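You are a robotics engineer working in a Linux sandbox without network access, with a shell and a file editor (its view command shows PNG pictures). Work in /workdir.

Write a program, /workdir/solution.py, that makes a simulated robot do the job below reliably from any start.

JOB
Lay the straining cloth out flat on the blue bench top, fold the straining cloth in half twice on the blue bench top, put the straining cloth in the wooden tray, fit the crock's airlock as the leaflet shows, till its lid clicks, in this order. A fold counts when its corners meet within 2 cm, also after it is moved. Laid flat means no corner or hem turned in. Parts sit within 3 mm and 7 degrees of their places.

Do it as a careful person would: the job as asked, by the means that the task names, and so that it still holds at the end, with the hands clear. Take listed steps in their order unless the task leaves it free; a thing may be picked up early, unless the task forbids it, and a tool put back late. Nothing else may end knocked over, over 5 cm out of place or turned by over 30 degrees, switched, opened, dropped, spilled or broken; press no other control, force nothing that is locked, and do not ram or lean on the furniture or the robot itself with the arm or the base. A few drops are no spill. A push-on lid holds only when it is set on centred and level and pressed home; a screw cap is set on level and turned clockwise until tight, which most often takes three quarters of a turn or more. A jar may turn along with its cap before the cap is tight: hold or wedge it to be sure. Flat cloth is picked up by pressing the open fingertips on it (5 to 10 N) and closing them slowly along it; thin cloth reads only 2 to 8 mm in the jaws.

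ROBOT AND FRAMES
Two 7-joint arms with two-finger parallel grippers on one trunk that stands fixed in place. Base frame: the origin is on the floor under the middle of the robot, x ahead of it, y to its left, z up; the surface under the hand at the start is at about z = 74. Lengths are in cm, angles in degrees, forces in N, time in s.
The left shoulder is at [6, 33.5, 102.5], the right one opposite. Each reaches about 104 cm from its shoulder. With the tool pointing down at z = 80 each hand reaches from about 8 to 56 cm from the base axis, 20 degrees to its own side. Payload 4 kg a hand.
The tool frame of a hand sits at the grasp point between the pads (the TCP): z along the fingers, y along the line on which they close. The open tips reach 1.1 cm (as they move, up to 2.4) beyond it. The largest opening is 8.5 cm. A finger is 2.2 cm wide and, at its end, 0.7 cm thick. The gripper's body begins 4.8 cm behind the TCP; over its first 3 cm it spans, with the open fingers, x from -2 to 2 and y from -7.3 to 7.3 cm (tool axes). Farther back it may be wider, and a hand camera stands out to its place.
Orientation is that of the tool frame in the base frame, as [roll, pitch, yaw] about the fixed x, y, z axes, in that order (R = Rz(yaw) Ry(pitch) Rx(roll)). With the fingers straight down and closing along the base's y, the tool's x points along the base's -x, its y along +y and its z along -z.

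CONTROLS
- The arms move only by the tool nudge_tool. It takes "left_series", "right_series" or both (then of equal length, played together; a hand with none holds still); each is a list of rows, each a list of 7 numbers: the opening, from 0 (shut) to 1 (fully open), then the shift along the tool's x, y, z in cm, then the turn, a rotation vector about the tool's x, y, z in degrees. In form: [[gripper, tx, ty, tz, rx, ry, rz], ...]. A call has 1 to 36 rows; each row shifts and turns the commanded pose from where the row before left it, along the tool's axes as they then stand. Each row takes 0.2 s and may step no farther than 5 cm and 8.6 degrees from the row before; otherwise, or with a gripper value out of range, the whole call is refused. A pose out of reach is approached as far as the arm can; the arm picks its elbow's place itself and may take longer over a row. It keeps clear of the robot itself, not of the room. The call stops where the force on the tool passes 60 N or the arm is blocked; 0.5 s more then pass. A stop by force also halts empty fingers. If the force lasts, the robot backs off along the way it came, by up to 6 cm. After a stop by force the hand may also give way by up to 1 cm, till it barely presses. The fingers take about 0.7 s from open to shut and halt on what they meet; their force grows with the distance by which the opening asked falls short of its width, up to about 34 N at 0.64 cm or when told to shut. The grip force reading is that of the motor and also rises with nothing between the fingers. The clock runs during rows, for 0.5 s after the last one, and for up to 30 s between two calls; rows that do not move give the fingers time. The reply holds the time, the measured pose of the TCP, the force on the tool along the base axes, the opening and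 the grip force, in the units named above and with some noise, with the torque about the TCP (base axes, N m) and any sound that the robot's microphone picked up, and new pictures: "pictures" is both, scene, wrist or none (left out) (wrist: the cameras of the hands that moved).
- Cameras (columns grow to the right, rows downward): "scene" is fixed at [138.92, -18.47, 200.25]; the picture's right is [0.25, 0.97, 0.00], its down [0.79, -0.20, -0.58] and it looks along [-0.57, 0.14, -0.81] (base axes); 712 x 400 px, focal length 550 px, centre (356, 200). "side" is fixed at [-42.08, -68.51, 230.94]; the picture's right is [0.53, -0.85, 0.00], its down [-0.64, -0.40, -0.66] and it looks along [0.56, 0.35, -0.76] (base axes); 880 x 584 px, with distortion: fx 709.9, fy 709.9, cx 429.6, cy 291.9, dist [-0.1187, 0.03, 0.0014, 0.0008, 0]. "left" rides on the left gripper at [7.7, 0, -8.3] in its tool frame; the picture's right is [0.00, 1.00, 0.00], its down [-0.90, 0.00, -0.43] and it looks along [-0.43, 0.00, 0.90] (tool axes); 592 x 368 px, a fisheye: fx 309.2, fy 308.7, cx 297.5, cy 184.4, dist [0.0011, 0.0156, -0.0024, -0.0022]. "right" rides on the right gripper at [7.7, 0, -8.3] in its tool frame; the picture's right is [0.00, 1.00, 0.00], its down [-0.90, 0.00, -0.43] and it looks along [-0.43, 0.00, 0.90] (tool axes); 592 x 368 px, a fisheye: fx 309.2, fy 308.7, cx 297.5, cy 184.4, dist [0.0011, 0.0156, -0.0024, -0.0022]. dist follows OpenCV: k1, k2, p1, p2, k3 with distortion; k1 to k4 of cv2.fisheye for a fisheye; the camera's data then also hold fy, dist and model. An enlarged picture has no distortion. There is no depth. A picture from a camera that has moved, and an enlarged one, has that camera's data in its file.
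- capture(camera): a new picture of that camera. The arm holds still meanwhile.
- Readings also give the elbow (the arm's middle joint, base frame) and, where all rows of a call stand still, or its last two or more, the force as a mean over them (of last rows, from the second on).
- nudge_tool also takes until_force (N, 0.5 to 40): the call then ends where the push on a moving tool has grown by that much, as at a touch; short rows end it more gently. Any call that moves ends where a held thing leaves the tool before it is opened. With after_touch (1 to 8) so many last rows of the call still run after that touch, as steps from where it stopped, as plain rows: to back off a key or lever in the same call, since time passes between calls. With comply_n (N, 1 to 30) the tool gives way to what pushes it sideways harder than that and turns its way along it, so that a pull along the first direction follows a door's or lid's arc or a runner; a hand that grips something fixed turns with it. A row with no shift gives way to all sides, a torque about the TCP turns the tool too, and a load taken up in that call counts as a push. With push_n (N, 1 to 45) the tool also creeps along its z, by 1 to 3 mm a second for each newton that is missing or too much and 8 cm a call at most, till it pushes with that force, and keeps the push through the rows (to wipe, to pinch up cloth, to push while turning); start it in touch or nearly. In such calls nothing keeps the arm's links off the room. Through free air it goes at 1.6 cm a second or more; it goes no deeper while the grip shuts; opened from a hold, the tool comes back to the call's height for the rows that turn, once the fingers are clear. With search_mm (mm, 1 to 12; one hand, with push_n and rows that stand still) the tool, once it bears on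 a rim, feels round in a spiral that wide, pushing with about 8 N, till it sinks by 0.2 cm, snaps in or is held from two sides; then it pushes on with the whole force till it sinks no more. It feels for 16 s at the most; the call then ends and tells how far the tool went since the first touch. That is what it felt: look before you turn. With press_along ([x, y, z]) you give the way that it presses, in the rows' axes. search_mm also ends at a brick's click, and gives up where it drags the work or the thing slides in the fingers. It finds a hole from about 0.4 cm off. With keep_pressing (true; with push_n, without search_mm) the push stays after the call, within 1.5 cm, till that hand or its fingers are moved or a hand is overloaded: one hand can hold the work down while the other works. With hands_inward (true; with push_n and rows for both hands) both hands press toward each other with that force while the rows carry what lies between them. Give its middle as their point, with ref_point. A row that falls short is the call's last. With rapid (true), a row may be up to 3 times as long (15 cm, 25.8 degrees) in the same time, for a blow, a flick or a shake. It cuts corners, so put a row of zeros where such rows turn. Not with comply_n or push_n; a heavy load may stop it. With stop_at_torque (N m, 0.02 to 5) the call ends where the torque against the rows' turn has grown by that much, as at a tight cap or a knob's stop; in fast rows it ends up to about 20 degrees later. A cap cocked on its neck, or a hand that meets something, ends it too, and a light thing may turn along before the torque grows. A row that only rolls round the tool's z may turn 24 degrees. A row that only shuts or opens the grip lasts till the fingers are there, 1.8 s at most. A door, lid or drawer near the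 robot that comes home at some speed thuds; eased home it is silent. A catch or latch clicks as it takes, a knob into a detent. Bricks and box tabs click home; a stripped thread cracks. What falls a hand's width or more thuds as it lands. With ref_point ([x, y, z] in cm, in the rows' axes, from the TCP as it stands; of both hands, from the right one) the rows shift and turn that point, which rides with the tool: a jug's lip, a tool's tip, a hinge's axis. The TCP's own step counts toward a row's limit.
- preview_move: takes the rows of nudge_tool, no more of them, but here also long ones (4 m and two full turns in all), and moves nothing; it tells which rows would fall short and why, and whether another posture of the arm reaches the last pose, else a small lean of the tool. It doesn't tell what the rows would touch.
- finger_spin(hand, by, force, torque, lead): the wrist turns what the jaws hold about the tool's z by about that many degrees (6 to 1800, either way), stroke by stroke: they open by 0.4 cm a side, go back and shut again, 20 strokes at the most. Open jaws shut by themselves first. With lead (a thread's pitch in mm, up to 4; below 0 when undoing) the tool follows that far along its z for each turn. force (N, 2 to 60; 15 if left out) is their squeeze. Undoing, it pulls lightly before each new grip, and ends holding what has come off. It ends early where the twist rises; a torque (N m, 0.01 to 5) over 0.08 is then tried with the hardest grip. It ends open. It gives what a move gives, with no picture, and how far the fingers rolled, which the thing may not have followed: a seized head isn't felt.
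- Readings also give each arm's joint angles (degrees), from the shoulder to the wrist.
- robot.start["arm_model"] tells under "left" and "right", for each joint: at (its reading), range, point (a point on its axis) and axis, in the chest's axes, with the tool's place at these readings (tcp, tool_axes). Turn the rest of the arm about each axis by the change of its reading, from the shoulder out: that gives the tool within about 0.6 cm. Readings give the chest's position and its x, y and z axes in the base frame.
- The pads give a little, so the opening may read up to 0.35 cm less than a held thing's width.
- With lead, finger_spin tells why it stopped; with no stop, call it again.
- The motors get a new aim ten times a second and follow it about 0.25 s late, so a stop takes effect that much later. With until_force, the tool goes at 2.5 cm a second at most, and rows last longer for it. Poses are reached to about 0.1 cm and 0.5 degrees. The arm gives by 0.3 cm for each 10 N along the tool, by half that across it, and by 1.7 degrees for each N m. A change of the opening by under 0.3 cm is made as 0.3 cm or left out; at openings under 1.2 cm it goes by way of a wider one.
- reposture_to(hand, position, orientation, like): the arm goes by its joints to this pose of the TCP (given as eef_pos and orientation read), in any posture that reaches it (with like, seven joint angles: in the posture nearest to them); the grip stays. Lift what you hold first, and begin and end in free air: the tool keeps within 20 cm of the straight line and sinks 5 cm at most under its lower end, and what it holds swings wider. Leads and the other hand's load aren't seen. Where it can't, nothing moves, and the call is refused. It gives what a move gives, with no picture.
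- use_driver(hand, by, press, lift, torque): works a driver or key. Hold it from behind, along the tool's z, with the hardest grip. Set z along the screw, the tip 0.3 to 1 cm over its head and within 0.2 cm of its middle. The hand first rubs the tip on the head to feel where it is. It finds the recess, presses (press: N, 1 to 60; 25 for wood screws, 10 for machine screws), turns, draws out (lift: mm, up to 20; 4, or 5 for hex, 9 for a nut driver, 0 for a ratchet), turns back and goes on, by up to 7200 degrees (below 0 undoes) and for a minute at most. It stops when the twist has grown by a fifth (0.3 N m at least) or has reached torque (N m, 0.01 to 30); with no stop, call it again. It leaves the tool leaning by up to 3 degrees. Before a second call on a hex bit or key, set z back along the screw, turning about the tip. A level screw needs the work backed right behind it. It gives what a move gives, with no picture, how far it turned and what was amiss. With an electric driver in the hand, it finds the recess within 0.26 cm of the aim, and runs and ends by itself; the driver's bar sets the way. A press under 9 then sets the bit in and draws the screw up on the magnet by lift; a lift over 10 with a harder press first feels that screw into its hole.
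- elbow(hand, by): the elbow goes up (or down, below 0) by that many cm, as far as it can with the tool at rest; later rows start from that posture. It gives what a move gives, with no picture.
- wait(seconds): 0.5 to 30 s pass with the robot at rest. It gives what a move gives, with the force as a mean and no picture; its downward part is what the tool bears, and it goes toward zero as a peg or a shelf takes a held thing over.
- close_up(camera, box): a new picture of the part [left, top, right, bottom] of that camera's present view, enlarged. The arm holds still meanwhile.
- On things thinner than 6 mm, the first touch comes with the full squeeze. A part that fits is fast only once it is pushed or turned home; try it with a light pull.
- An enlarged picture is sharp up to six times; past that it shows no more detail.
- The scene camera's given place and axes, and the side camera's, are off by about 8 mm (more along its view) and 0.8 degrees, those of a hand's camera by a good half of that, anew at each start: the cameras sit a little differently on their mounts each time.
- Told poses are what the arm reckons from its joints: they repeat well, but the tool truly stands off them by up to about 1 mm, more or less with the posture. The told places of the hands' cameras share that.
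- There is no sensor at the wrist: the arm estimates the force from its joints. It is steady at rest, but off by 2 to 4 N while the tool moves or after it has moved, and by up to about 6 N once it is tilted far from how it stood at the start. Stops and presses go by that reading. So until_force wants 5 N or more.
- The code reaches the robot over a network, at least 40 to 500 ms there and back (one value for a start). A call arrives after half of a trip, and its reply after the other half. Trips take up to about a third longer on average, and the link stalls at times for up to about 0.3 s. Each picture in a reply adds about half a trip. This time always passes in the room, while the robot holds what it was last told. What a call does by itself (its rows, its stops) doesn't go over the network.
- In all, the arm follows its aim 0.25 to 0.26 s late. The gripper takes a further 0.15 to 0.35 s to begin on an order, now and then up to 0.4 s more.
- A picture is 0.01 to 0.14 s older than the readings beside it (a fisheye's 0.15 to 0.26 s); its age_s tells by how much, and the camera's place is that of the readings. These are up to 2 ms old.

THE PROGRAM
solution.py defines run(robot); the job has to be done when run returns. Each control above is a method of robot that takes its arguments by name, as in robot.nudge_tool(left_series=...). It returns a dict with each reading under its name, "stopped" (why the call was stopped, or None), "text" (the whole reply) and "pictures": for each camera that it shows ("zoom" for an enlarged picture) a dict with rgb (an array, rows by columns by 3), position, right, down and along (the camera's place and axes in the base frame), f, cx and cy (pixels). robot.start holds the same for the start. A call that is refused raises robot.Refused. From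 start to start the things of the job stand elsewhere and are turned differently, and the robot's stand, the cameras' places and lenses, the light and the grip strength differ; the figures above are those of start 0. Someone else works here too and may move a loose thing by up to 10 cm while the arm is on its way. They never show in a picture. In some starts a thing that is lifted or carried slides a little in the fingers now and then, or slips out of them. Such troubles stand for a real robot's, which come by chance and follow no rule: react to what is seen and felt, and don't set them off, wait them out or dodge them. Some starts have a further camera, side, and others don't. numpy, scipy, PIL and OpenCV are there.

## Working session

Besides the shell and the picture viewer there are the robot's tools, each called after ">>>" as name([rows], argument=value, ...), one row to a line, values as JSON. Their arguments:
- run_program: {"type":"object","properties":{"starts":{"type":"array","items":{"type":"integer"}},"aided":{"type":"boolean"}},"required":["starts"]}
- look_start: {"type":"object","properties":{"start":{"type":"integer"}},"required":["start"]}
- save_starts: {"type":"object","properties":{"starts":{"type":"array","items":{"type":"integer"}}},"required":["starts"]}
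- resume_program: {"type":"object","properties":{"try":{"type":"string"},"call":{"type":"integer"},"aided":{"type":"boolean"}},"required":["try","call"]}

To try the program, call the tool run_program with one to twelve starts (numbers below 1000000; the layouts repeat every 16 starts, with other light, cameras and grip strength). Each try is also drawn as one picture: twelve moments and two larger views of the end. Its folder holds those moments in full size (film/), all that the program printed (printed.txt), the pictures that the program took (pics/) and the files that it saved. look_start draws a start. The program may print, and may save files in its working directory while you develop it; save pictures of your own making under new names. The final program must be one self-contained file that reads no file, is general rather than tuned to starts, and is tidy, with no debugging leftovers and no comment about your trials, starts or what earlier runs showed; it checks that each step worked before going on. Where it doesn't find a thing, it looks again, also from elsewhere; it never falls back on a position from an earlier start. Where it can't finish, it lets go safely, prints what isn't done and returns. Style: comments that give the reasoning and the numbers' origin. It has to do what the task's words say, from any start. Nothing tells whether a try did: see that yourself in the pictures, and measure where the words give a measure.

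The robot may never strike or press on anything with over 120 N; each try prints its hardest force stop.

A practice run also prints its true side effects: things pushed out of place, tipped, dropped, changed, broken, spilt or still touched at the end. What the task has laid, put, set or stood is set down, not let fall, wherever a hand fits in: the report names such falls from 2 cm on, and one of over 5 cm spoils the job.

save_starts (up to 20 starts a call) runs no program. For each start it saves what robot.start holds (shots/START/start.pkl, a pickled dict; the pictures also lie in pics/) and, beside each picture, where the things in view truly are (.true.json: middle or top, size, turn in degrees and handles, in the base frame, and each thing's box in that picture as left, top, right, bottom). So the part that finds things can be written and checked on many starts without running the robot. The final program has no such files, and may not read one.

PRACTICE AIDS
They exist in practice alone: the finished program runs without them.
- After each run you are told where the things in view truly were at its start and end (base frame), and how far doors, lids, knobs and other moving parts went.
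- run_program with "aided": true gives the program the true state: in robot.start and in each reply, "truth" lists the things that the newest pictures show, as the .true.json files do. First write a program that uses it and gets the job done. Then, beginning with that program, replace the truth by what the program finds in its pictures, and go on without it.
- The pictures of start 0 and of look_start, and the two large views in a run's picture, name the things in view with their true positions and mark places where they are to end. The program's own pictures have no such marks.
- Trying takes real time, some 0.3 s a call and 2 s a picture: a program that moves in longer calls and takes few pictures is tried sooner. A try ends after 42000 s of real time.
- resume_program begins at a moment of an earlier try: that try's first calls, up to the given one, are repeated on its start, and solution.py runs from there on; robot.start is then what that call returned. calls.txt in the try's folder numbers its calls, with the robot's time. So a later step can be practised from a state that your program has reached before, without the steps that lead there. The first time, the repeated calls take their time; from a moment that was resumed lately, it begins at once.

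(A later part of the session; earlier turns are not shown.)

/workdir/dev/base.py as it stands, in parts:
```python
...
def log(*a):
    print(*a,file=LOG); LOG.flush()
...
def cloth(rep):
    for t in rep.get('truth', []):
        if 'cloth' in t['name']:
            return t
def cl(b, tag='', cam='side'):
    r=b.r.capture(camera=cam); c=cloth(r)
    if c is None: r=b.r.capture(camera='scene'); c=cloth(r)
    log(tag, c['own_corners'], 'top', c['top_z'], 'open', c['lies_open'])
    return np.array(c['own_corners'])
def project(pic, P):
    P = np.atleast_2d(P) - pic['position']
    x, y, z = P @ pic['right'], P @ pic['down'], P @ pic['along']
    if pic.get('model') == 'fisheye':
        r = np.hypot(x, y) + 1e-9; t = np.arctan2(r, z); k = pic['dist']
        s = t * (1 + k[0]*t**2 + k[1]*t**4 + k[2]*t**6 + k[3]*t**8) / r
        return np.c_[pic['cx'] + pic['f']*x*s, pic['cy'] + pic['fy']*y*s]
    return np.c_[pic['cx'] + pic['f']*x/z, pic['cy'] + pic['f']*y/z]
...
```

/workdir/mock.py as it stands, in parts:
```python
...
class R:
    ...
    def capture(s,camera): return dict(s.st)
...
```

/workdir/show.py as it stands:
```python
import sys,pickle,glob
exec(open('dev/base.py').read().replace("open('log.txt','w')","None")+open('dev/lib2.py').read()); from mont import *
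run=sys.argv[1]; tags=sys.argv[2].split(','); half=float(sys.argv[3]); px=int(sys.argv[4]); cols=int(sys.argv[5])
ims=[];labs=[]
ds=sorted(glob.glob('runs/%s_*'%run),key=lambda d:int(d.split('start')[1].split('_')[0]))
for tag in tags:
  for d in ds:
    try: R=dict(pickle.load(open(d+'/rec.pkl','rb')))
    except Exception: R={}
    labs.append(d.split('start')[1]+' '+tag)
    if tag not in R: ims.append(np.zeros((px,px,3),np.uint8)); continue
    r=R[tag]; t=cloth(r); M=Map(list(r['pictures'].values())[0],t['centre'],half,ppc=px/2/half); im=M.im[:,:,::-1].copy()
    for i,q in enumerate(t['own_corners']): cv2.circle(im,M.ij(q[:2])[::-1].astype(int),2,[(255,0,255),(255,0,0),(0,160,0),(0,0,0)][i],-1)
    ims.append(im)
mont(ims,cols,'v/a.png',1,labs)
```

```bash
cd /workdir; python3 - <<'E'
s=open('dev/base.py').read()
a=s.index("def cl(b"); e=s.index("def project")
s=s[:a]+'''def cl(b, tag=''):
    for cam in ('side','scene','right'):
        if cam not in b.r.start['pictures'] and cam=='side': continue
        c=cloth(b.r.capture(camera=cam))
        if c:
            log(tag, c['own_corners'], 'top', c['top_z'], 'open', c['lies_open']); return np.array(c['own_corners'])
'''+s[e:]
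open('dev/base.py','w').write(s)
E
cat dev/base.py dev/lib2.py dev/lib3.py dev/e8.py > solution.py; python3 mock.py 1
```

```text
ok 186.8
```

>>> run_program(starts=[0,1,2,3,4,5,6,7,8,10,11,14], aided=true)

```text
start 0: the program ran to its end; ended at 168 s after 69 calls; force stops 0; side effects: straining cloth on the floor; picture: runs/011_start0/film.png
truly, at the start (base frame, cm): straining cloth middle [51.3, -13.0, 76.1], its own corners [[45.2, -5.8, 74.1], [41.4, -16.4, 74.7], [50.7, -24.7, 74.1], [53.1, -5.4, 75.2]], 23% lying open; blue bench top top [72.0, -9.9, 74.0], turned -90.0 degrees; wooden tray top [65.2, -36.8, 74.4], turned -82.0 degrees; cider crock middle [62.9, 17.5, 81.6], turned -142.0 degrees; green neck ring middle [42.8, 41.2, 74.5], turned -165.0 degrees; rubber bung middle [54.8, 31.9, 75.4], turned 72.0 degrees; airlock cup middle [47.1, 22.2, 77.5], turned 139.0 degrees; yellow float middle [61.8, 4.2, 76.0], turned -25.0 degrees; red airlock lid middle [57.8, 41.7, 75.1], turned 44.0 degrees; drilled block middle [45.5, 31.1, 75.5], turned -90.0 degrees; wooden tray middle [65.2, -36.8, 75.7], turned -82.0 degrees
truly, at the end (base frame, cm): straining cloth middle [34.8, -14.9, 1.6], its own corners [[33.2, 5.9, 0.1], [33.6, -14.8, 3.7], [40.0, -34.7, 0.2], [39.9, -7.8, 0.1]], 25% lying open; blue bench top top [72.0, -9.9, 74.0], turned -90.0 degrees; wooden tray top [65.4, -51.8, 74.4], turned -89.0 degrees; cider crock middle [62.9, 17.5, 81.6], turned -142.0 degrees; green neck ring middle [42.8, 41.2, 74.5], turned -165.0 degrees; rubber bung middle [54.8, 31.9, 75.4], turned 72.0 degrees; airlock cup middle [47.1, 22.2, 77.5], turned 139.0 degrees; yellow float middle [61.8, 4.2, 76.0], turned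 -25.0 degrees; red airlock lid middle [57.8, 41.7, 75.1], turned 44.0 degrees; drilled block middle [45.5, 31.1, 75.5], turned -90.0 degrees

start 1: the program ran to its end; ended at 169 s after 67 calls; force stops 0; side effects: none; picture: runs/011_start1/film.png
truly, at the start (base frame, cm): straining cloth middle [52.8, -3.6, 75.9], its own corners [[45.9, 2.5, 74.1], [41.3, -6.2, 75.3], [51.2, -14.3, 74.3], [64.1, 1.9, 74.1]], 31% lying open; blue bench top top [67.0, 0.1, 74.0], turned -90.0 degrees; wooden tray top [57.0, -36.4, 74.4], turned -85.0 degrees; cider crock middle [70.9, 22.9, 81.6], turned -161.0 degrees; green neck ring middle [51.2, 27.7, 74.5], turned -45.0 degrees; rubber bung middle [59.1, 35.7, 75.4], turned -117.0 degrees; airlock cup middle [47.7, 14.1, 77.5], turned 168.0 degrees; yellow float middle [46.6, 36.5, 76.0], turned 124.0 degrees; red airlock lid middle [62.7, 49.5, 75.1], turned 82.0 degrees; drilled block middle [40.5, 41.1, 75.5], turned -90.0 degrees
truly, at the end (base frame, cm): straining cloth middle [42.7, -11.9, 75.1], its own corners [[41.4, -12.9, 74.1], [36.6, -23.5, 74.1], [55.5, -18.9, 74.1], [53.2, -12.4, 74.4]], 31% lying open; blue bench top top [67.0, 0.1, 74.0], turned -90.0 degrees; wooden tray top [57.2, -45.7, 74.4], turned -89.0 degrees; cider crock middle [70.9, 22.9, 81.6], turned -161.0 degrees; green neck ring middle [51.2, 27.7, 74.5], turned -45.0 degrees; rubber bung middle [59.1, 35.7, 75.4], turned -117.0 degrees; airlock cup middle [47.7, 14.1, 77.5], turned 168.0 degrees; yellow float middle [46.6, 36.5, 76.0], turned 124.0 degrees; red airlock lid middle [62.7, 49.5, 75.1], turned 82.0 degrees; wooden tray middle [57.2, -45.7, 75.7], turned -89.0 degrees; drilled block middle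 [40.5, 41.1, 75.5], turned -90.0 degrees

start 2: the program ran to its end; ended at 164 s after 57 calls; force stops 1, the hardest at 64 N; side effects: none; picture: runs/011_start2/film.png
truly, at the start (base frame, cm): straining cloth middle [54.4, -10.2, 76.0], its own corners [[45.7, -6.3, 74.1], [44.2, -15.3, 77.3], [58.0, -20.3, 74.1], [63.6, 2.7, 74.1]], 29% lying open; blue bench top top [72.0, -4.9, 74.0], turned -90.0 degrees; wooden tray top [60.4, -44.0, 74.4], turned -63.0 degrees; cider crock middle [74.3, 15.8, 81.6], turned 157.0 degrees; green neck ring middle [55.9, 20.1, 74.5], turned 99.0 degrees; rubber bung middle [60.6, 29.5, 75.4], turned -63.0 degrees; airlock cup middle [50.2, 14.8, 75.7], turned 83.0 degrees; yellow float middle [64.0, 35.2, 76.0], turned 131.0 degrees; red airlock lid middle [62.7, 42.4, 75.1], turned -14.0 degrees; drilled block middle [45.5, 36.1, 75.5], turned -90.0 degrees
truly, at the end (base frame, cm): straining cloth middle [60.6, -17.8, 74.5], its own corners [[41.8, -8.9, 74.1], [44.4, -32.8, 74.1], [70.8, -20.0, 74.1], [77.5, -3.6, 74.5]], 62% lying open; blue bench top top [72.0, -4.9, 74.0], turned -90.0 degrees; wooden tray top [60.5, -48.1, 74.4], turned -89.0 degrees; cider crock middle [74.3, 15.8, 81.6], turned 157.0 degrees; green neck ring middle [55.9, 20.1, 74.5], turned 99.0 degrees; rubber bung middle [60.6, 29.5, 75.4], turned -63.0 degrees; airlock cup middle [50.2, 14.8, 75.7], turned 83.0 degrees; yellow float middle [64.0, 35.2, 76.0], turned 131.0 degrees; red airlock lid middle [62.7, 42.4, 75.1], turned -14.0 degrees; drilled block middle [45.5, 36.1, 75.5], turned -90.0 degrees

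start 3: the program ran to its end; ended at 237 s after 87 calls; force stops 0; side effects: none; picture: runs/011_start3/film.png
truly, at the start (base frame, cm): straining cloth middle [57.8, -1.9, 76.2], its own corners [[50.2, 4.1, 74.1], [47.2, -5.3, 76.2], [59.1, -11.5, 74.1], [57.9, 4.8, 76.3]], 23% lying open; blue bench top top [72.0, -4.9, 74.0], turned -90.0 degrees; wooden tray top [62.3, -39.1, 74.4], turned -114.0 degrees; cider crock middle [71.4, 21.3, 81.6], turned -75.0 degrees; green neck ring middle [47.1, 11.1, 74.5], turned 108.0 degrees; rubber bung middle [60.1, 36.0, 75.4], turned -54.0 degrees; airlock cup middle [64.5, 46.6, 77.5], turned 21.0 degrees; yellow float middle [51.4, 26.3, 76.0], turned -74.0 degrees; red airlock lid middle [53.3, 46.1, 75.1], turned -59.0 degrees; wooden tray middle [62.3, -39.1, 75.7], turned -114.0 degrees; drilled block middle [45.5, 36.1, 75.5], turned -90.0 degrees
truly, at the end (base frame, cm): straining cloth middle [59.6, -44.6, 75.9], its own corners [[51.8, -40.0, 74.5], [74.6, -54.7, 74.6], [74.2, -54.6, 74.5], [49.4, -40.1, 76.6]], 31% lying open; blue bench top top [72.0, -4.9, 74.0], turned -90.0 degrees; wooden tray top [62.4, -47.0, 74.4], turned -90.0 degrees; cider crock middle [71.4, 21.3, 81.6], turned -75.0 degrees; green neck ring middle [47.1, 11.1, 74.5], turned 108.0 degrees; rubber bung middle [60.1, 36.0, 75.4], turned -54.0 degrees; airlock cup middle [64.5, 46.6, 77.5], turned 21.0 degrees; yellow float middle [51.4, 26.3, 76.0], turned -74.0 degrees; red airlock lid middle [53.3, 46.1, 75.1], turned -59.0 degrees; wooden tray middle [62.4, -47.0, 75.7], turned -90.0 degrees; drilled block middle [45.5, 36.1, 75.5], turned -90.0 degrees

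start 4: the program ran to its end; ended at 173 s after 76 calls; force stops 1, the hardest at 62 N; side effects: straining cloth on the floor; picture: runs/011_start4/film.png
truly, at the start (base frame, cm): straining cloth middle [55.4, 0.8, 75.9], its own corners [[48.2, 7.1, 74.1], [43.9, -2.7, 75.1], [55.7, -9.5, 74.1], [66.9, 6.8, 74.1]], 29% lying open; blue bench top top [72.0, 0.1, 74.0], turned -90.0 degrees; wooden tray top [57.8, -32.9, 74.4], turned -94.0 degrees; cider crock middle [73.3, 20.7, 81.6], turned 149.0 degrees; green neck ring middle [50.2, 16.3, 74.5], turned -139.0 degrees; rubber bung middle [69.1, 45.4, 75.4], turned -175.0 degrees; airlock cup middle [59.9, 31.8, 77.5], turned -69.0 degrees; yellow float middle [58.6, 25.2, 76.0], turned -151.0 degrees; red airlock lid middle [56.1, 43.5, 75.1], turned -17.0 degrees; drilled block middle [45.5, 41.1, 75.5], turned -90.0 degrees; wooden tray middle [57.8, -32.9, 75.7], turned -94.0 degrees
truly, at the end (base frame, cm): straining cloth middle [22.8, -1.4, 4.2], its own corners [[21.0, 17.7, 0.1], [20.6, -9.0, 4.7], [33.1, -4.0, 0.4], [22.9, -12.7, 2.3]], 27% lying open; blue bench top top [72.0, 0.1, 74.0], turned -90.0 degrees; wooden tray top [58.0, -43.3, 74.4], turned -89.0 degrees; cider crock middle [73.3, 20.7, 81.6], turned 149.0 degrees; green neck ring middle [50.2, 16.3, 74.5], turned -139.0 degrees; rubber bung middle [69.1, 45.4, 75.4], turned -175.0 degrees; airlock cup middle [59.9, 31.8, 77.5], turned -69.0 degrees; yellow float middle [58.6, 25.2, 76.0], turned -151.0 degrees; red airlock lid middle [56.1, 43.5, 75.1], turned -17.0 degrees; drilled block middle [45.5, 41.1, 75.5], turned -90.0 degrees

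start 5: the program ran to its end; ended at 151 s after 53 calls; force stops 0; side effects: none; picture: runs/011_start5/film.png
truly, at the start (base frame, cm): straining cloth middle [53.7, -0.9, 75.8], its own corners [[45.0, 3.2, 74.1], [43.0, -6.2, 76.1], [56.5, -12.4, 74.1], [65.0, 12.4, 74.1]], 32% lying open; blue bench top top [72.0, 0.1, 74.0], turned -90.0 degrees; wooden tray top [58.2, -33.1, 74.4], turned -102.0 degrees; cider crock middle [69.8, 44.1, 81.6], turned 91.0 degrees; green neck ring middle [49.8, 29.3, 74.5], turned 175.0 degrees; rubber bung middle [58.3, 52.4, 75.4], turned 16.0 degrees; airlock cup middle [66.3, 14.4, 77.5], turned 80.0 degrees; yellow float middle [69.4, 24.7, 76.0], turned 40.0 degrees; red airlock lid middle [52.3, 22.2, 75.1], turned -99.0 degrees; drilled block middle [45.5, 41.1, 75.5], turned -90.0 degrees; wooden tray middle [58.2, -33.1, 75.7], turned -102.0 degrees
truly, at the end (base frame, cm): straining cloth middle [42.1, -17.4, 73.8], its own corners [[60.2, -19.0, 74.6], [50.6, -21.7, 74.1], [46.3, -18.7, 74.5], [35.5, -0.6, 68.8]], 31% lying open; blue bench top top [72.0, 0.1, 74.0], turned -90.0 degrees; wooden tray top [58.3, -45.4, 74.4], turned -89.0 degrees; cider crock middle [69.8, 44.1, 81.6], turned 91.0 degrees; green neck ring middle [49.8, 29.3, 74.5], turned 175.0 degrees; rubber bung middle [58.3, 52.4, 75.4], turned 16.0 degrees; airlock cup middle [66.3, 14.4, 77.5], turned 80.0 degrees; yellow float middle [69.4, 24.7, 76.0], turned 40.0 degrees; red airlock lid middle [52.3, 22.2, 75.1], turned -99.0 degrees; drilled block middle [45.5, 41.1, 75.5], turned -90.0 degrees

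start 6: the program ran to its end; ended at 144 s after 69 calls; force stops 0; side effects: straining cloth on the floor; picture: runs/011_start6/film.png
truly, at the start (base frame, cm): straining cloth middle [53.9, -1.6, 76.0], its own corners [[45.5, 1.9, 74.1], [44.0, -8.4, 75.9], [57.1, -10.2, 74.2], [64.2, 11.7, 74.1]], 28% lying open; blue bench top top [67.0, 0.1, 74.0], turned -90.0 degrees; wooden tray top [58.8, -30.5, 74.4], turned -84.0 degrees; cider crock middle [63.5, 31.7, 81.6], turned -44.0 degrees; green neck ring middle [36.4, 32.9, 74.5], turned -104.0 degrees; rubber bung middle [34.9, 20.5, 75.4], turned 149.0 degrees; airlock cup middle [44.6, 32.6, 77.5], turned 96.0 degrees; yellow float middle [37.0, 25.7, 76.0], turned -63.0 degrees; red airlock lid middle [47.3, 14.7, 75.1], turned 80.0 degrees; wooden tray middle [58.8, -30.5, 75.7], turned -84.0 degrees; drilled block middle [40.5, 41.1, 75.5], turned -90.0 degrees
truly, at the end (base frame, cm): straining cloth middle [30.5, -12.8, 1.4], its own corners [[18.2, 2.3, 4.7], [28.5, -21.8, 2.8], [35.7, -30.7, 0.1], [32.3, -11.7, 0.1]], 38% lying open; blue bench top top [67.0, 0.1, 74.0], turned -90.0 degrees; wooden tray top [59.0, -42.5, 74.4], turned -89.0 degrees; cider crock middle [63.5, 31.7, 81.6], turned -44.0 degrees; green neck ring middle [36.4, 32.9, 74.5], turned -104.0 degrees; rubber bung middle [34.9, 20.5, 75.4], turned 149.0 degrees; airlock cup middle [44.6, 32.6, 77.5], turned 96.0 degrees; yellow float middle [37.0, 25.7, 76.0], turned -63.0 degrees; red airlock lid middle [47.3, 14.7, 75.1], turned 80.0 degrees; drilled block middle [40.5, 41.1, 75.5], turned -90.0 degrees

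start 7: the program ran to its end; ended at 253 s after 95 calls; force stops 0; side effects: none; picture: runs/011_start7/film.png
truly, at the start (base frame, cm): straining cloth middle [58.1, 9.5, 76.1], its own corners [[50.3, 13.6, 74.1], [47.1, 5.1, 75.0], [62.4, -2.1, 74.1], [58.1, 13.5, 77.2]], 24% lying open; blue bench top top [77.0, 5.1, 74.0], turned -90.0 degrees; wooden tray top [70.4, -31.6, 74.4], turned -63.0 degrees; cider crock middle [70.5, 38.8, 81.6], turned -137.0 degrees; green neck ring middle [56.1, 38.1, 74.5], turned 173.0 degrees; rubber bung middle [54.9, 57.5, 75.4], turned 16.0 degrees; airlock cup middle [55.3, 25.8, 75.7], turned -164.0 degrees; yellow float middle [57.1, 21.6, 76.0], turned 119.0 degrees; red airlock lid middle [67.2, 55.2, 75.1], turned -23.0 degrees; drilled block middle [50.5, 46.1, 75.5], turned -90.0 degrees
truly, at the end (base frame, cm): straining cloth middle [70.2, -39.3, 75.3], its own corners [[78.1, -46.7, 74.5], [78.4, -43.8, 78.1], [79.0, -45.4, 74.5], [74.3, -49.3, 76.0]], 26% lying open; blue bench top top [77.0, 5.1, 74.0], turned -90.0 degrees; wooden tray top [70.8, -37.2, 74.4], turned -89.0 degrees; cider crock middle [70.5, 38.8, 81.6], turned -137.0 degrees; green neck ring middle [56.1, 38.1, 74.5], turned 173.0 degrees; rubber bung middle [54.9, 57.5, 75.4], turned 16.0 degrees; airlock cup middle [55.3, 25.8, 75.7], turned -164.0 degrees; yellow float middle [57.1, 21.6, 76.0], turned 119.0 degrees; red airlock lid middle [67.2, 55.2, 75.1], turned -23.0 degrees; wooden tray middle [70.8, -37.2, 75.7], turned -89.0 degrees; drilled block middle [50.5, 46.1, 75.5], turned -90.0 degrees

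start 8: the program ran to its end; ended at 142 s after 55 calls; force stops 0; side effects: none; picture: runs/011_start8/film.png
truly, at the start (base frame, cm): straining cloth middle [58.8, -7.7, 75.9], its own corners [[52.9, 0.0, 74.1], [48.4, -9.8, 74.9], [57.3, -18.0, 74.1], [75.3, -3.1, 74.1]], 28% lying open; blue bench top top [72.0, -9.9, 74.0], turned -90.0 degrees; wooden tray top [68.0, -46.7, 74.4], turned -108.0 degrees; cider crock middle [66.0, 16.4, 81.6], turned 154.0 degrees; green neck ring middle [51.3, 13.7, 74.5], turned 17.0 degrees; rubber bung middle [48.4, 3.2, 75.4], turned -113.0 degrees; airlock cup middle [56.6, 29.8, 77.5], turned 3.0 degrees; yellow float middle [60.9, 45.1, 76.0], turned 26.0 degrees; red airlock lid middle [72.8, 36.0, 75.1], turned 43.0 degrees; drilled block middle [45.5, 31.1, 75.5], turned -90.0 degrees
truly, at the end (base frame, cm): straining cloth middle [68.9, -24.8, 75.8], its own corners [[62.7, -10.0, 74.3], [65.5, -31.8, 74.1], [78.0, -26.8, 75.5], [79.6, -17.8, 74.5]], 30% lying open; blue bench top top [72.0, -9.9, 74.0], turned -90.0 degrees; wooden tray top [68.2, -53.8, 74.4], turned -90.0 degrees; cider crock middle [66.0, 16.4, 81.6], turned 154.0 degrees; green neck ring middle [51.3, 13.7, 74.5], turned 17.0 degrees; rubber bung middle [48.4, 3.2, 75.4], turned -113.0 degrees; airlock cup middle [56.6, 29.8, 77.5], turned 3.0 degrees; yellow float middle [60.9, 45.1, 76.0], turned 26.0 degrees; red airlock lid middle [72.8, 36.0, 75.1], turned 43.0 degrees; drilled block middle [45.5, 31.1, 75.5], turned -90.0 degrees

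start 10: the program ran to its end; ended at 176 s after 66 calls; force stops 0; side effects: none; picture: runs/011_start10/film.png
truly, at the start (base frame, cm): straining cloth middle [57.2, 2.2, 76.0], its own corners [[51.5, 8.8, 74.1], [46.3, 0.5, 74.7], [57.9, -9.2, 74.1], [69.0, 9.3, 74.1]], 25% lying open; blue bench top top [72.0, 0.1, 74.0], turned -90.0 degrees; wooden tray top [69.7, -39.5, 74.4], turned -66.0 degrees; cider crock middle [72.6, 26.8, 81.6], turned -67.0 degrees; green neck ring middle [42.8, 49.8, 74.5], turned -159.0 degrees; rubber bung middle [57.8, 42.0, 75.4], turned -81.0 degrees; airlock cup middle [43.1, 27.0, 77.5], turned -169.0 degrees; yellow float middle [69.7, 47.9, 76.0], turned 98.0 degrees; red airlock lid middle [59.3, 29.2, 75.1], turned -7.0 degrees; wooden tray middle [69.7, -39.5, 75.7], turned -66.0 degrees; drilled block middle [45.5, 41.1, 75.5], turned -90.0 degrees
truly, at the end (base frame, cm): straining cloth middle [50.2, -3.1, 74.4], its own corners [[59.4, 12.5, 74.6], [55.7, -20.9, 74.1], [58.9, -14.8, 77.2], [58.7, 14.8, 74.7]], 48% lying open; blue bench top top [72.0, 0.1, 74.0], turned -90.0 degrees; wooden tray top [70.0, -39.3, 74.4], turned -89.0 degrees; cider crock middle [72.6, 26.8, 81.6], turned -67.0 degrees; green neck ring middle [42.8, 49.8, 74.5], turned -159.0 degrees; rubber bung middle [57.8, 42.0, 75.4], turned -81.0 degrees; airlock cup middle [43.1, 27.0, 77.5], turned -169.0 degrees; yellow float middle [69.7, 47.9, 76.0], turned 98.0 degrees; red airlock lid middle [59.3, 29.2, 75.1], turned -7.0 degrees; drilled block middle [45.5, 41.1, 75.5], turned -90.0 degrees

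start 11: the program ran to its end; ended at 184 s after 67 calls; force stops 0; side effects: none; picture: runs/011_start11/film.png
truly, at the start (base frame, cm): straining cloth middle [50.9, -17.3, 76.0], its own corners [[44.8, -9.6, 74.1], [40.7, -20.8, 75.3], [51.9, -28.4, 74.1], [67.4, -10.0, 74.1]], 28% lying open; blue bench top top [67.0, -14.9, 74.0], turned -90.0 degrees; wooden tray top [53.0, -43.3, 74.4], turned -102.0 degrees; cider crock middle [69.7, 7.4, 81.6], turned -26.0 degrees; green neck ring middle [46.3, 34.5, 74.5], turned 172.0 degrees; rubber bung middle [57.3, 34.2, 75.4], turned -58.0 degrees; airlock cup middle [49.8, -0.1, 77.5], turned 157.0 degrees; yellow float middle [57.2, 24.3, 76.0], turned 123.0 degrees; red airlock lid middle [49.4, 8.1, 75.1], turned 70.0 degrees; drilled block middle [40.5, 26.1, 75.5], turned -90.0 degrees; wooden tray middle [53.0, -43.3, 75.7], turned -102.0 degrees
truly, at the end (base frame, cm): straining cloth middle [44.4, -24.2, 74.5], its own corners [[52.2, -7.1, 74.1], [53.2, -39.6, 76.4], [54.3, -39.6, 74.1], [47.8, -13.1, 75.1]], 46% lying open; blue bench top top [67.0, -14.9, 74.0], turned -90.0 degrees; wooden tray top [53.1, -60.1, 74.4], turned -89.0 degrees; cider crock middle [69.7, 7.4, 81.6], turned -26.0 degrees; green neck ring middle [46.3, 34.5, 74.5], turned 172.0 degrees; rubber bung middle [57.3, 34.2, 75.4], turned -58.0 degrees; airlock cup middle [49.8, -0.1, 77.5], turned 157.0 degrees; yellow float middle [57.2, 24.3, 76.0], turned 123.0 degrees; red airlock lid middle [49.4, 8.1, 75.1], turned 70.0 degrees; drilled block middle [40.5, 26.1, 75.5], turned -90.0 degrees

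start 14: the program ran to its end; ended at 165 s after 64 calls; force stops 0; side effects: none; picture: runs/011_start14/film.png
truly, at the start (base frame, cm): straining cloth middle [58.0, -6.4, 76.0], its own corners [[55.2, 2.0, 74.1], [47.2, -4.5, 74.3], [55.0, -16.2, 74.1], [63.0, -7.8, 80.3]], 24% lying open; blue bench top top [77.0, -4.9, 74.0], turned -90.0 degrees; wooden tray top [70.7, -47.9, 74.4], turned -100.0 degrees; cider crock middle [68.7, 12.4, 81.6], turned 54.0 degrees; green neck ring middle [67.8, 36.2, 74.5], turned -94.0 degrees; rubber bung middle [49.8, 49.2, 75.4], turned -130.0 degrees; airlock cup middle [50.2, 23.8, 77.5], turned -27.0 degrees; yellow float middle [68.2, 42.7, 76.0], turned 22.0 degrees; red airlock lid middle [62.8, 27.1, 75.1], turned 17.0 degrees; drilled block middle [50.5, 36.1, 75.5], turned -90.0 degrees
truly, at the end (base frame, cm): straining cloth middle [54.4, -13.1, 74.9], its own corners [[66.0, -17.5, 74.1], [65.2, -20.4, 74.1], [57.9, -25.0, 74.1], [53.0, -21.0, 74.1]], 28% lying open; blue bench top top [77.0, -4.9, 74.0], turned -90.0 degrees; wooden tray top [70.9, -51.6, 74.4], turned -90.0 degrees; cider crock middle [68.7, 12.4, 81.6], turned 54.0 degrees; green neck ring middle [67.8, 36.2, 74.5], turned -94.0 degrees; rubber bung middle [49.8, 49.2, 75.4], turned -130.0 degrees; airlock cup middle [50.2, 23.8, 77.5], turned -27.0 degrees; yellow float middle [68.2, 42.7, 76.0], turned 22.0 degrees; red airlock lid middle [62.8, 27.1, 75.1], turned 17.0 degrees; drilled block middle [50.5, 36.1, 75.5], turned -90.0 degrees
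```

```bash
cd /workdir; python3 show.py 011 over,pass1,pass2,pass3 27 130 12; for s in 0 1 2 3 4 5 6 7 8 10 11 14; do echo "$s $(grep variant runs/011_start$s/log.txt) $(grep LOOK runs/011_start$s/log.txt | awk '{printf "%s:%s ",$2,$NF}') $(grep -c OFF runs/011_start$s/log.txt)off"; done; grep -h -E "FOLD|FIX|TRAY" runs/011_*/log.txt | cut -c1-150
```

```text
0 variant 0 0 0 heap:0.23 over:0.25 pass1:0.25 pass2:0.25 pass3:0.25  6off
1 variant 1 0 1 heap:0.31 pass1:0.78 pass2:0.98 fold1:0.52 fix1:0.53 fold2:0.31  7off
2 variant 0 1 2 heap:0.29 over:0.47 pass1:0.79 over:0.41 pass2:0.59 pass3:0.62  5off
3 variant 1 1 0 heap:0.23 pass1:0.76 pass2:0.9 over:0.78 pass3:1.0 fold1:0.5 fold2:0.26 tray:0.31  5off
4 variant 0 0 1 heap:0.29 over:0.27 pass1:0.27 pass2:0.27 pass3:0.27  13off
5 variant 1 0 2 heap:0.32 pass1:0.69 pass2:0.69 over:0.31 pass3:0.31  5off
6 variant 0 1 0 heap:0.28 over:0.38 pass1:0.38 pass2:0.38 pass3:0.38  5off
7 variant 1 1 1 heap:0.24 pass1:0.69 pass2:0.93 over:0.73 pass3:1.0 fold1:0.51 fix1:0.51 fold2:0.28 tray:0.26  9off
8 variant 0 0 2 heap:0.28 over:0.55 pass1:0.82 over:0.62 pass2:0.83 pass3:0.3  4off
10 variant 0 1 1 heap:0.25 over:0.47 pass1:0.75 pass2:0.72 pass3:0.87 fold1:0.48  3off
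11 variant 1 1 2 heap:0.28 pass1:0.69 pass2:0.83 over:0.59 pass3:0.88 fold1:0.46  3off
14 variant 0 1 2 heap:0.24 over:0.52 pass1:0.97 fold1:0.5 fix1:0.5 fold2:0.28  6off
FOLD1 [-1.8  4.   0.9] [0.1 2.7 0. ]
FIX1 [-0.8  4.1  0.9] [0.3 2.7 0. ]
FOLD2 20.0 [[-5.3, 4.0], [-10.1, -6.6], [8.8, -2.0], [6.5, 4.5]] [[32.4, -19.7, 76.1], [55.5, -18.9, 74.1], [56.6, -2.0, 75.6], [36.6, -3.2, 75.7]]
FOLD1 [ 0.7 -2.3 -0.1] [-3.2 -6.1 -3.1]
FOLD1 [ 4.4  6.  -1. ] [-1.1  0.   2.3]
FOLD1 [0.  0.5 0.4] [0.6 0.4 0.1]
FIX1 [0.  0.4 0.4] [0.6 0.5 0.1]
FOLD2 13.5 [[5.5, 3.5], [4.7, 0.6], [-2.6, -4.0], [-7.5, -0.0]] [[46.0, -4.2, 75.8], [44.7, -19.2, 74.1], [65.2, -20.4, 74.1], [65.1, -4.1, 74.3]]
FOLD1 [ 0.  -0.3  1.1] [ 0.5 -0.1  0.3]
FOLD2 1.9 [[-0.2, 1.1], [0.3, -0.7], [0.0, -0.6], [-0.1, 0.1]] [[40.4, 0.8, 75.7], [40.1, -16.4, 75.1], [59.9, -16.5, 74.9], [60.1, 0.4, 75.7]]
TRAY 29.1 [[-10.7, 7.4], [12.1, -7.4], [11.7, -7.2], [-13.1, 7.2]] [[45.0, -39.0, 74.1], [56.8, -55.5, 74.6], [74.6, -54.7, 74.6], [52.9, -34.3, 77.7]
FOLD1 [ 0.2 -0.6  0.6] [-1.1  0.6  2.1]
FIX1 [-0.1 -0.6  1. ] [-0.9  0.7  2.1]
FOLD2 5.9 [[0.4, 2.9], [-0.6, 0.5], [1.5, -0.8], [-1.2, -2.8]] [[45.1, 8.0, 74.5], [45.4, -6.0, 74.7], [65.6, -6.8, 74.1], [64.3, 10.7, 74.6]]
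TRAY 6.9 [[0.6, -0.4], [1.0, 2.5], [1.5, 0.9], [-3.2, -3.0]] [[59.8, -48.5, 74.5], [78.1, -47.8, 75.6], [80.0, -31.8, 76.5], [61.8, -31.8, 75.3]] 78.3
```

View /workdir/v/a.png

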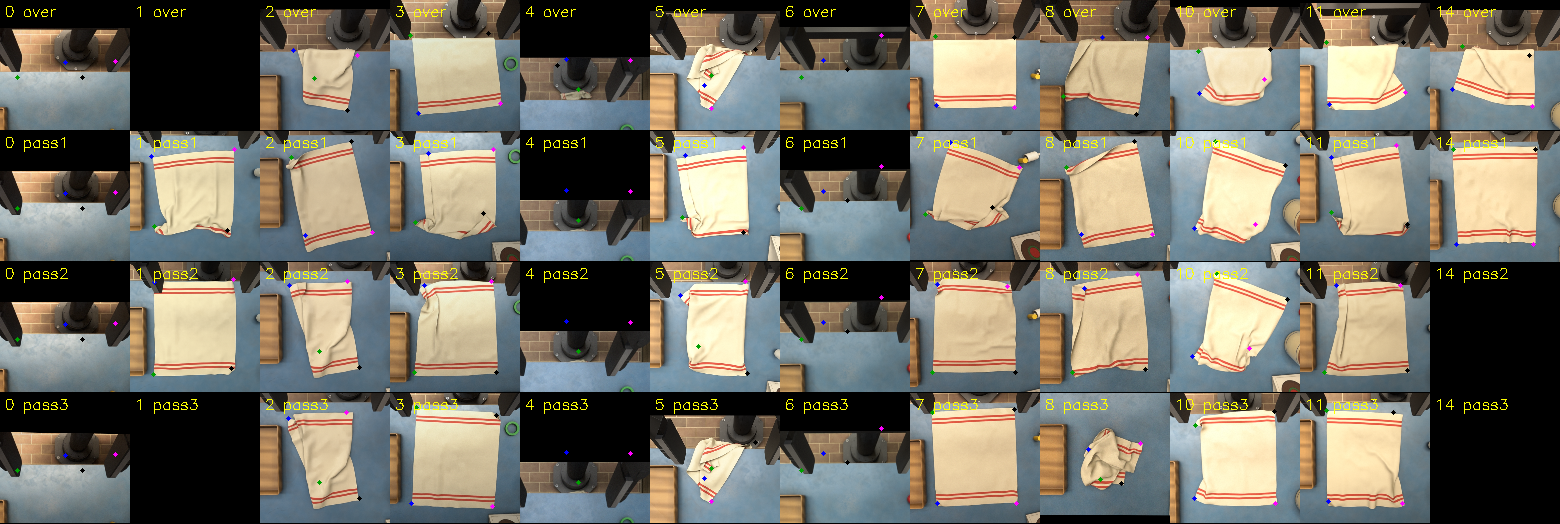

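```bash
cd /workdir; python3 - <<'E'
import glob,re,collections
S=collections.defaultdict(list)
for f in sorted(glob.glob('runs/011_*/log.txt')):
    for l in open(f):
        if l.startswith('PINCH'):
            w=l.split(); S[(w[1],w[2])].append('%s:s%s/l%s/g%s=%s/%d'%(f.split('start')[1].split('/')[0]+w[3],w[5],w[9],w[7][:3],w[11],float(w[12])))
for k in sorted(S): print(k,' '.join(S[k]))
E
for s in 3 7; do grep -vE "^PINCH|^pair|^\[" runs/011_start$s/log.txt | sed -n '/pass3/,$p' | cut -c1-135; done; python3 show.py 011 fold1,fold2,tray 19 190 12; python3 - <<'E'
import cv2,numpy as np
im=cv2.imread('/workdir/v/a.png'); cv2.imwrite('/workdir/v/a.png',np.hstack([im[:,k*190:(k+1)*190] for k in (1,3,7,9,10,11)]))
E
```

```text
('carry0', '0') 3r:s1/l0/g4.8=0.84/13
('carry1', '0') 7r:s2/l0/g4.8=0.44/29
('cornerD0', '0') 0l:s0/l15/g3.4=0.0/26 0r:s0/l7/g3.4=0.0/26 0l:s0/l15/g3.4=0.0/26 0r:s0/l15/g3.4=0.0/24 1l:s0/l15/g3.4=0.0/20 1r:s0/l14/g3.4=0.24/4 4l:s1/l15/g3.4=0.0/29 4r:s1/l15/g3.4=0.0/29 4l:s1/l11/g3.4=0.0/30 4r:s1/l11/g3.4=0.0/26 5l:s2/l15/g3.4=0.48/4 5r:s2/l15/g3.4=0.15/29 5l:s1/l15/g3.4=0.28/8 5r:s1/l15/g3.4=0.2/26 8l:s0/l28/g3.4=0.2/24 8r:s0/l15/g3.4=0.2/24 8l:s0/l15/g3.4=0.2/24 8r:s0/l15/g3.4=0.2/3
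('cornerD0', '1') 0l:s2/l15/g4.2=0.0/27 0r:s2/l7/g4.2=0.0/24 0l:s1/l15/g4.2=0.0/27 0r:s1/l15/g4.2=0.0/27 1l:s2/l15/g4.2=0.28/3 4l:s0/l15/g4.2=0.0/28 4r:s0/l15/g4.2=0.0/28 4l:s0/l11/g4.2=0.0/29 4r:s0/l11/g4.2=0.0/28
('cornerD0', '2') 0l:s2/l15/g5.0=0.0/27 0r:s2/l7/g5.0=0.0/27 0l:s0/l15/g5.0=0.0/26 0r:s0/l15/g5.0=0.0/27 4l:s1/l15/g5.0=0.0/29 4r:s1/l15/g5.0=0.0/27 4l:s2/l11/g5.0=0.0/29 4r:s2/l11/g5.0=0.0/29
('cornerD0', '3') 0l:s2/l15/g5.8=0.0/21 0r:s2/l7/g5.8=0.0/24 0l:s0/l15/g5.8=0.0/26 0r:s0/l15/g5.8=0.0/27 4l:s1/l15/g5.8=0.0/28 4r:s1/l15/g5.8=0.0/27 4l:s1/l11/g5.8=0.0/29 4r:s1/l11/g5.8=0.0/26
('cornerD1', '0') 10l:s0/l15/g3.4=0.0/25 10r:s0/l15/g3.4=0.7/6 10l:s1/l15/g3.4=0.3/10 10r:s1/l15/g3.4=0.18/32 11l:s1/l15/g3.4=0.0/35 11r:s1/l15/g3.4=0.37/3 11l:s0/l15/g3.4=0.22/37 11r:s0/l15/g3.4=0.0/28 2l:s0/l18/g3.4=0.21/15 2r:s0/l15/g3.4=0.21/9 2l:s1/l15/g3.4=0.04/0 2r:s1/l15/g3.4=0.21/24 3l:s0/l15/g3.4=0.0/18 3r:s0/l15/g3.4=0.0/14 3l:s2/l15/g3.4=0.24/22 3r:s2/l15/g3.4=0.21/4 6l:s2/l15/g3.4=0.0/23 6r:s2/l3/g3.4=0.0/22 6l:s2/l15/g3.4=0.0/23 6r:s2/l3/g3.4=0.0/23 7l:s1/l0/g3.4=0.0/24 7r:s1/l15/g3.4=0.2/29 7l:s1/l15/g3.4=0.24/29 7r:s1/l15/g3.4=0.2/30
('cornerD1', '1') 10l:s2/l15/g4.2=0.48/17 11l:s1/l15/g4.2=0.18/37 11r:s0/l15/g4.2=0.22/26 2l:s1/l15/g4.2=3.36/1 3l:s2/l15/g4.2=0.21/23 3r:s2/l15/g4.2=0.24/22 6l:s1/l15/g4.2=0.0/21 6r:s1/l3/g4.2=0.0/21 6l:s0/l15/g4.2=0.0/22 6r:s0/l3/g4.2=0.0/23 7l:s2/l0/g4.2=0.24/21
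('cornerD1', '2') 6l:s2/l15/g5.0=0.0/22 6r:s2/l3/g5.0=0.0/23 6l:s1/l15/g5.0=0.0/23 6r:s1/l3/g5.0=0.0/21
('cornerD1', '3') 6l:s1/l15/g5.8=0.0/23 6r:s1/l3/g5.8=0.0/22 6l:s0/l15/g5.8=0.0/23 6r:s0/l3/g5.8=0.0/21
('heap', '0') 0l:s1/l25/g4=0.53/8 0r:s1/l15/g4=0.2/33 1l:s1/l0/g4=0.24/29 1r:s1/l15/g4=0.56/3 10l:s1/l0/g4=0.22/32 10r:s1/l15/g4=0.44/6 11l:s2/l15/g4=0.33/9 11r:s2/l25/g4=0.18/34 14l:s1/l25/g4=0.36/5 14r:s1/l35/g4=0.0/33 2l:s2/l15/g4=0.23/43 2r:s2/l25/g4=0.27/10 3l:s2/l15/g4=0.38/22 3r:s2/l25/g4=0.21/9 4l:s2/l15/g4=0.32/9 4r:s2/l35/g4=0.03/1 5l:s0/l15/g4=0.24/29 5r:s0/l15/g4=0.0/22 6l:s1/l15/g4=0.33/28 6r:s1/l15/g4=0.35/24 7l:s0/l15/g4=0.36/29 7r:s0/l25/g4=0.28/4 8l:s2/l35/g4=0.28/12 8r:s2/l15/g4=0.36/3
('heap', '1') 14r:s1/l35/g4.8=0.23/40 4r:s2/l35/g4.8=0.35/37 5r:s1/l15/g4.8=0.48/3
('mid1', '0') 1l:s0/l0/g4.8=0.24/6 1r:s0/l0/g4.8=0.28/11 10l:s1/l0/g3.6=0.22/32 10r:s1/l0/g3.6=0.0/26 11l:s0/l0/g4.8=0.37/11 11r:s0/l0/g4.8=0.3/9 14l:s2/l0/g3.6=0.23/34 14r:s2/l0/g3.6=0.23/31 3l:s1/l0/g4.8=0.24/17 3r:s1/l0/g4.8=0.49/2 7l:s1/l0/g4.8=0.24/30 7r:s1/l0/g4.8=0.64/4
('mid1', '1') 10r:s2/l0/g4.4=0.33/8
('mid2', '0') 1l:s1/l12/g3.6=0.2/30 1r:s1/l0/g3.6=0.2/29 14l:s0/l12/g4.8=0.4/40 14r:s0/l0/g4.8=0.23/14 3l:s1/l12/g4.8=0.56/22 3r:s1/l0/g4.8=0.66/6 7l:s0/l12/g3.6=0.2/29 7r:s0/l0/g3.6=0.36/5
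LOOK pass3 t 134.3 [[79.7, 3.7, 74.3], [78.4, -29.8, 74.2], [38.7, -27.6, 74.1], [42.0, 5.4, 76.2]] top 76.2 open 1.0
hang1 l t 154.7 [66.37, 3.08, 97.69] [-172, -4, -90] F [0.5, 0.6, -0.1] gap 0.24 17.7 
hang1 r t 154.7 [66.69, -27.6, 97.53] [180, 0, 90] F [-1.7, -0.1, -1.6] gap 0.24 23.1 
 hanging [[68.4, 4.7, 77.7], [66.1, -28.9, 76.7], [65.2, -29.1, 76.8], [65.8, 4.7, 78.1]] top 96.9 open 0.08
 held [[59.3, 4.6, 75.3], [59.7, -29.7, 74.4], [59.2, -29.6, 74.1], [59.4, 4.9, 74.2]] top 76.0 open 0.49
OFF 0 {'right': [0.31, 0.32]} None False
LOOK fold1 t 167.4 [[59.4, 4.6, 75.2], [59.7, -29.7, 74.4], [59.2, -29.6, 74.1], [59.4, 4.9, 74.1]] top 75.3 open 0.5
FOLD1 [ 0.  -0.3  1.1] [ 0.5 -0.1  0.3]
top 0 [np.float64(149.60000000000002), np.float64(148.2)] near was 3
hang2 l t 194.6 [42.73, -22.64, 95.59] [180, 12, -180] F [1.7, 0.1, 0.0] gap 0.53 22.2 
hang2 r t 194.6 [57.8, -22.65, 95.43] [180, 0, 0] F [-1.3, 0.6, -2.3] gap 0.66 5.8 
 hanging [[58.7, -21.7, 77.6], [59.7, -24.9, 77.4], [59.3, -23.9, 77.0], [59.1, -23.6, 77.4]] top 94.8 open 0.06
laid2 l t 198.8 [42.66, -0.42, 77.08] [-180, 12, -180] F [3.4, -1.2, 1.7] gap 0.56 23.1 
laid2 r t 198.8 [57.78, -0.49, 76.98] [180, 0, 0] F [-1.7, -2.1, 5.4] gap 0.73 6.8 
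 held [[59.4, -14.7, 74.1], [59.9, -16.5, 75.0], [59.6, -16.4, 74.6], [59.5, -15.7, 74.1]] top 76.3 open 0.24
OFF 0 {'left': [0.34, 0.25]} None False
LOOK fold2 t 209.6 [[59.4, -14.7, 74.1], [59.9, -16.5, 74.9], [59.6, -16.4, 74.6], [59.5, -15.7, 74.1]] top 75.8 open 0.26
FOLD2 1.9 [[-0.2, 1.1], [0.3, -0.7], [0.0, -0.6], [-0.1, 0.1]] [[40.4, 0.8, 75.7], [40.1, -16.4, 75.1], [59.9, -16.5, 74.9], [60.1, 0.4
carry r t 225.5 [48.15, -47.01, 99.85] [-180, 0, 90] F [-1.5, 0.2, -0.9] gap 0.53 5.4 
 hanging [[52.3, -41.8, 77.2], [51.4, -54.5, 95.7], [50.9, -54.4, 95.0], [48.6, -39.8, 77.8]] top 99.1 open 0.14
 held [[51.8, -40.0, 74.5], [73.7, -54.1, 74.6], [73.5, -54.0, 74.5], [49.4, -40.1, 76.6]] top 80.1 open 0.3
LOOK tray t 237.1 [[51.8, -40.0, 74.5], [74.6, -54.7, 74.6], [74.2, -54.6, 74.5], [49.4, -40.1, 76.6]] top 80.0 open 0.31
TRAY 29.1 [[-10.7, 7.4], [12.1, -7.4], [11.7, -7.2], [-13.1, 7.2]] [[45.0, -39.0, 74.1], [56.8, -55.5, 74.6], [74.6, -54.7, 74.6], [52.
LOOK pass3 t 140.3 [[83.6, 13.4, 75.1], [83.8, -19.2, 76.0], [45.8, -21.3, 74.7], [44.5, 12.5, 74.6]] top 76.0 open 1.0
hang1 l t 160.8 [71.14, 12.23, 97.75] [-169, -3, -90] F [0.6, 1.2, -0.4] gap 0.24 29.6 
hang1 r t 160.8 [71.22, -18.17, 97.51] [171, -2, 90] F [0.2, 1.4, -0.5] gap 0.24 29.1 
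 hanging [[74.7, 13.2, 77.7], [74.6, -19.7, 78.3], [72.2, -19.9, 76.9], [72.0, 13.9, 77.5]] top 96.9 open 0.1
 held [[64.4, 13.6, 75.1], [63.2, -19.5, 76.2], [64.4, -20.1, 74.1], [64.2, 14.1, 74.5]] top 76.2 open 0.49
OFF 0 {'right': [0.51, 0.27]} None False
OFF 1 {'left': [0.36, 0.2]} None False
LOOK fold1 t 175.3 [[64.5, 13.5, 75.1], [63.3, -19.5, 76.2], [64.4, -20.1, 74.1], [64.3, 14.1, 74.5]] top 76.2 open 0.51
FOLD1 [ 0.2 -0.6  0.6] [-1.1  0.6  2.1]
top 0 [np.float64(151.3), np.float64(148.6)] near was 3
slid l t 181.5 [60.86, 10.98, 76.75] [180, -15, 0] F [0.4, -2.0, 4.0] gap 0.0 21.2 
slid r t 181.5 [60.86, -17.03, 76.71] [-180, -15, 0] F [-1.7, 1.9, 4.4] gap 0.0 24.4 
LOOK fix1 t 186.6 [[64.1, 13.7, 75.5], [64.3, -19.2, 76.2], [65.2, -19.9, 74.1], [64.2, 14.3, 74.5]] top 76.2 open 0.51
FIX1 [-0.1 -0.6  1. ] [-0.9  0.7  2.1]
OFF 0 {'left': [0.31, 0.27]} None False
OFF 0 {'left': [9.4, 0.16], 'right': [8.04, 0.24]} None True
OFF 1 {'left': [5.74, 0.3], 'right': [2.74, 0.28]} None True
OFF 2 {'left': [3.29, 0.25], 'right': [1.32, 0.22]} None True
hang2 l t 210.1 [48.03, -10.11, 95.76] [180, 12, -179] F [2.3, 0.9, 1.5] gap 0.2 29.8 
hang2 r t 210.1 [62.99, -11.72, 95.55] [-180, 0, 1] F [-0.8, 1.7, 0.3] gap 0.36 5.4 
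 hanging [[65.4, -8.2, 78.8], [64.3, -14.0, 78.9], [66.3, -11.4, 77.8], [63.4, -11.4, 75.8]] top 94.9 open 0.1
laid2 l t 214.8 [47.59, 8.85, 77.19] [-180, 12, -179] F [1.6, -0.1, 3.6] gap 0.2 29.7 
laid2 r t 214.8 [62.56, 8.95, 77.0] [-178, -4, 1] F [-0.9, -0.1, 0.6] gap 0.28 3.8 
 held [[64.7, -2.7, 74.1], [63.7, -5.1, 76.4], [65.8, -6.5, 74.1], [63.0, -8.4, 74.1]] top 77.4 open 0.25
LOOK fold2 t 225.0 [[64.5, -3.1, 74.1], [63.5, -5.5, 76.4], [65.6, -6.8, 74.1], [62.9, -8.8, 74.1]] top 77.1 open 0.28
FOLD2 5.9 [[0.4, 2.9], [-0.6, 0.5], [1.5, -0.8], [-1.2, -2.8]] [[45.1, 8.0, 74.5], [45.4, -6.0, 74.7], [65.6, -6.8, 74.1], [64.3, 10.7,
OFF 0 {'right': [0.36, 0.49]} None False
carry r t 241.4 [70.15, -51.59, 97.53] [178, -7, 0] F [1.1, 0.5, 0.2] gap 0.44 29.7 
 hanging [[80.0, -49.9, 77.8], [73.9, -53.7, 82.8], [77.0, -52.7, 80.3], [76.8, -49.3, 77.1]] top 96.8 open 0.11
 held [[78.1, -46.5, 74.5], [74.9, -43.4, 79.3], [79.1, -45.2, 75.0], [74.3, -49.3, 76.0]] top 79.3 open 0.24
LOOK tray t 252.4 [[78.1, -46.7, 74.5], [78.4, -43.8, 78.1], [79.0, -45.4, 74.5], [74.3, -49.3, 76.0]] top 78.3 open 0.26
TRAY 6.9 [[0.6, -0.4], [1.0, 2.5], [1.5, 0.9], [-3.2, -3.0]] [[59.8, -48.5, 74.5], [78.1, -47.8, 75.6], [80.0, -31.8, 76.5], [61.8, -31
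```

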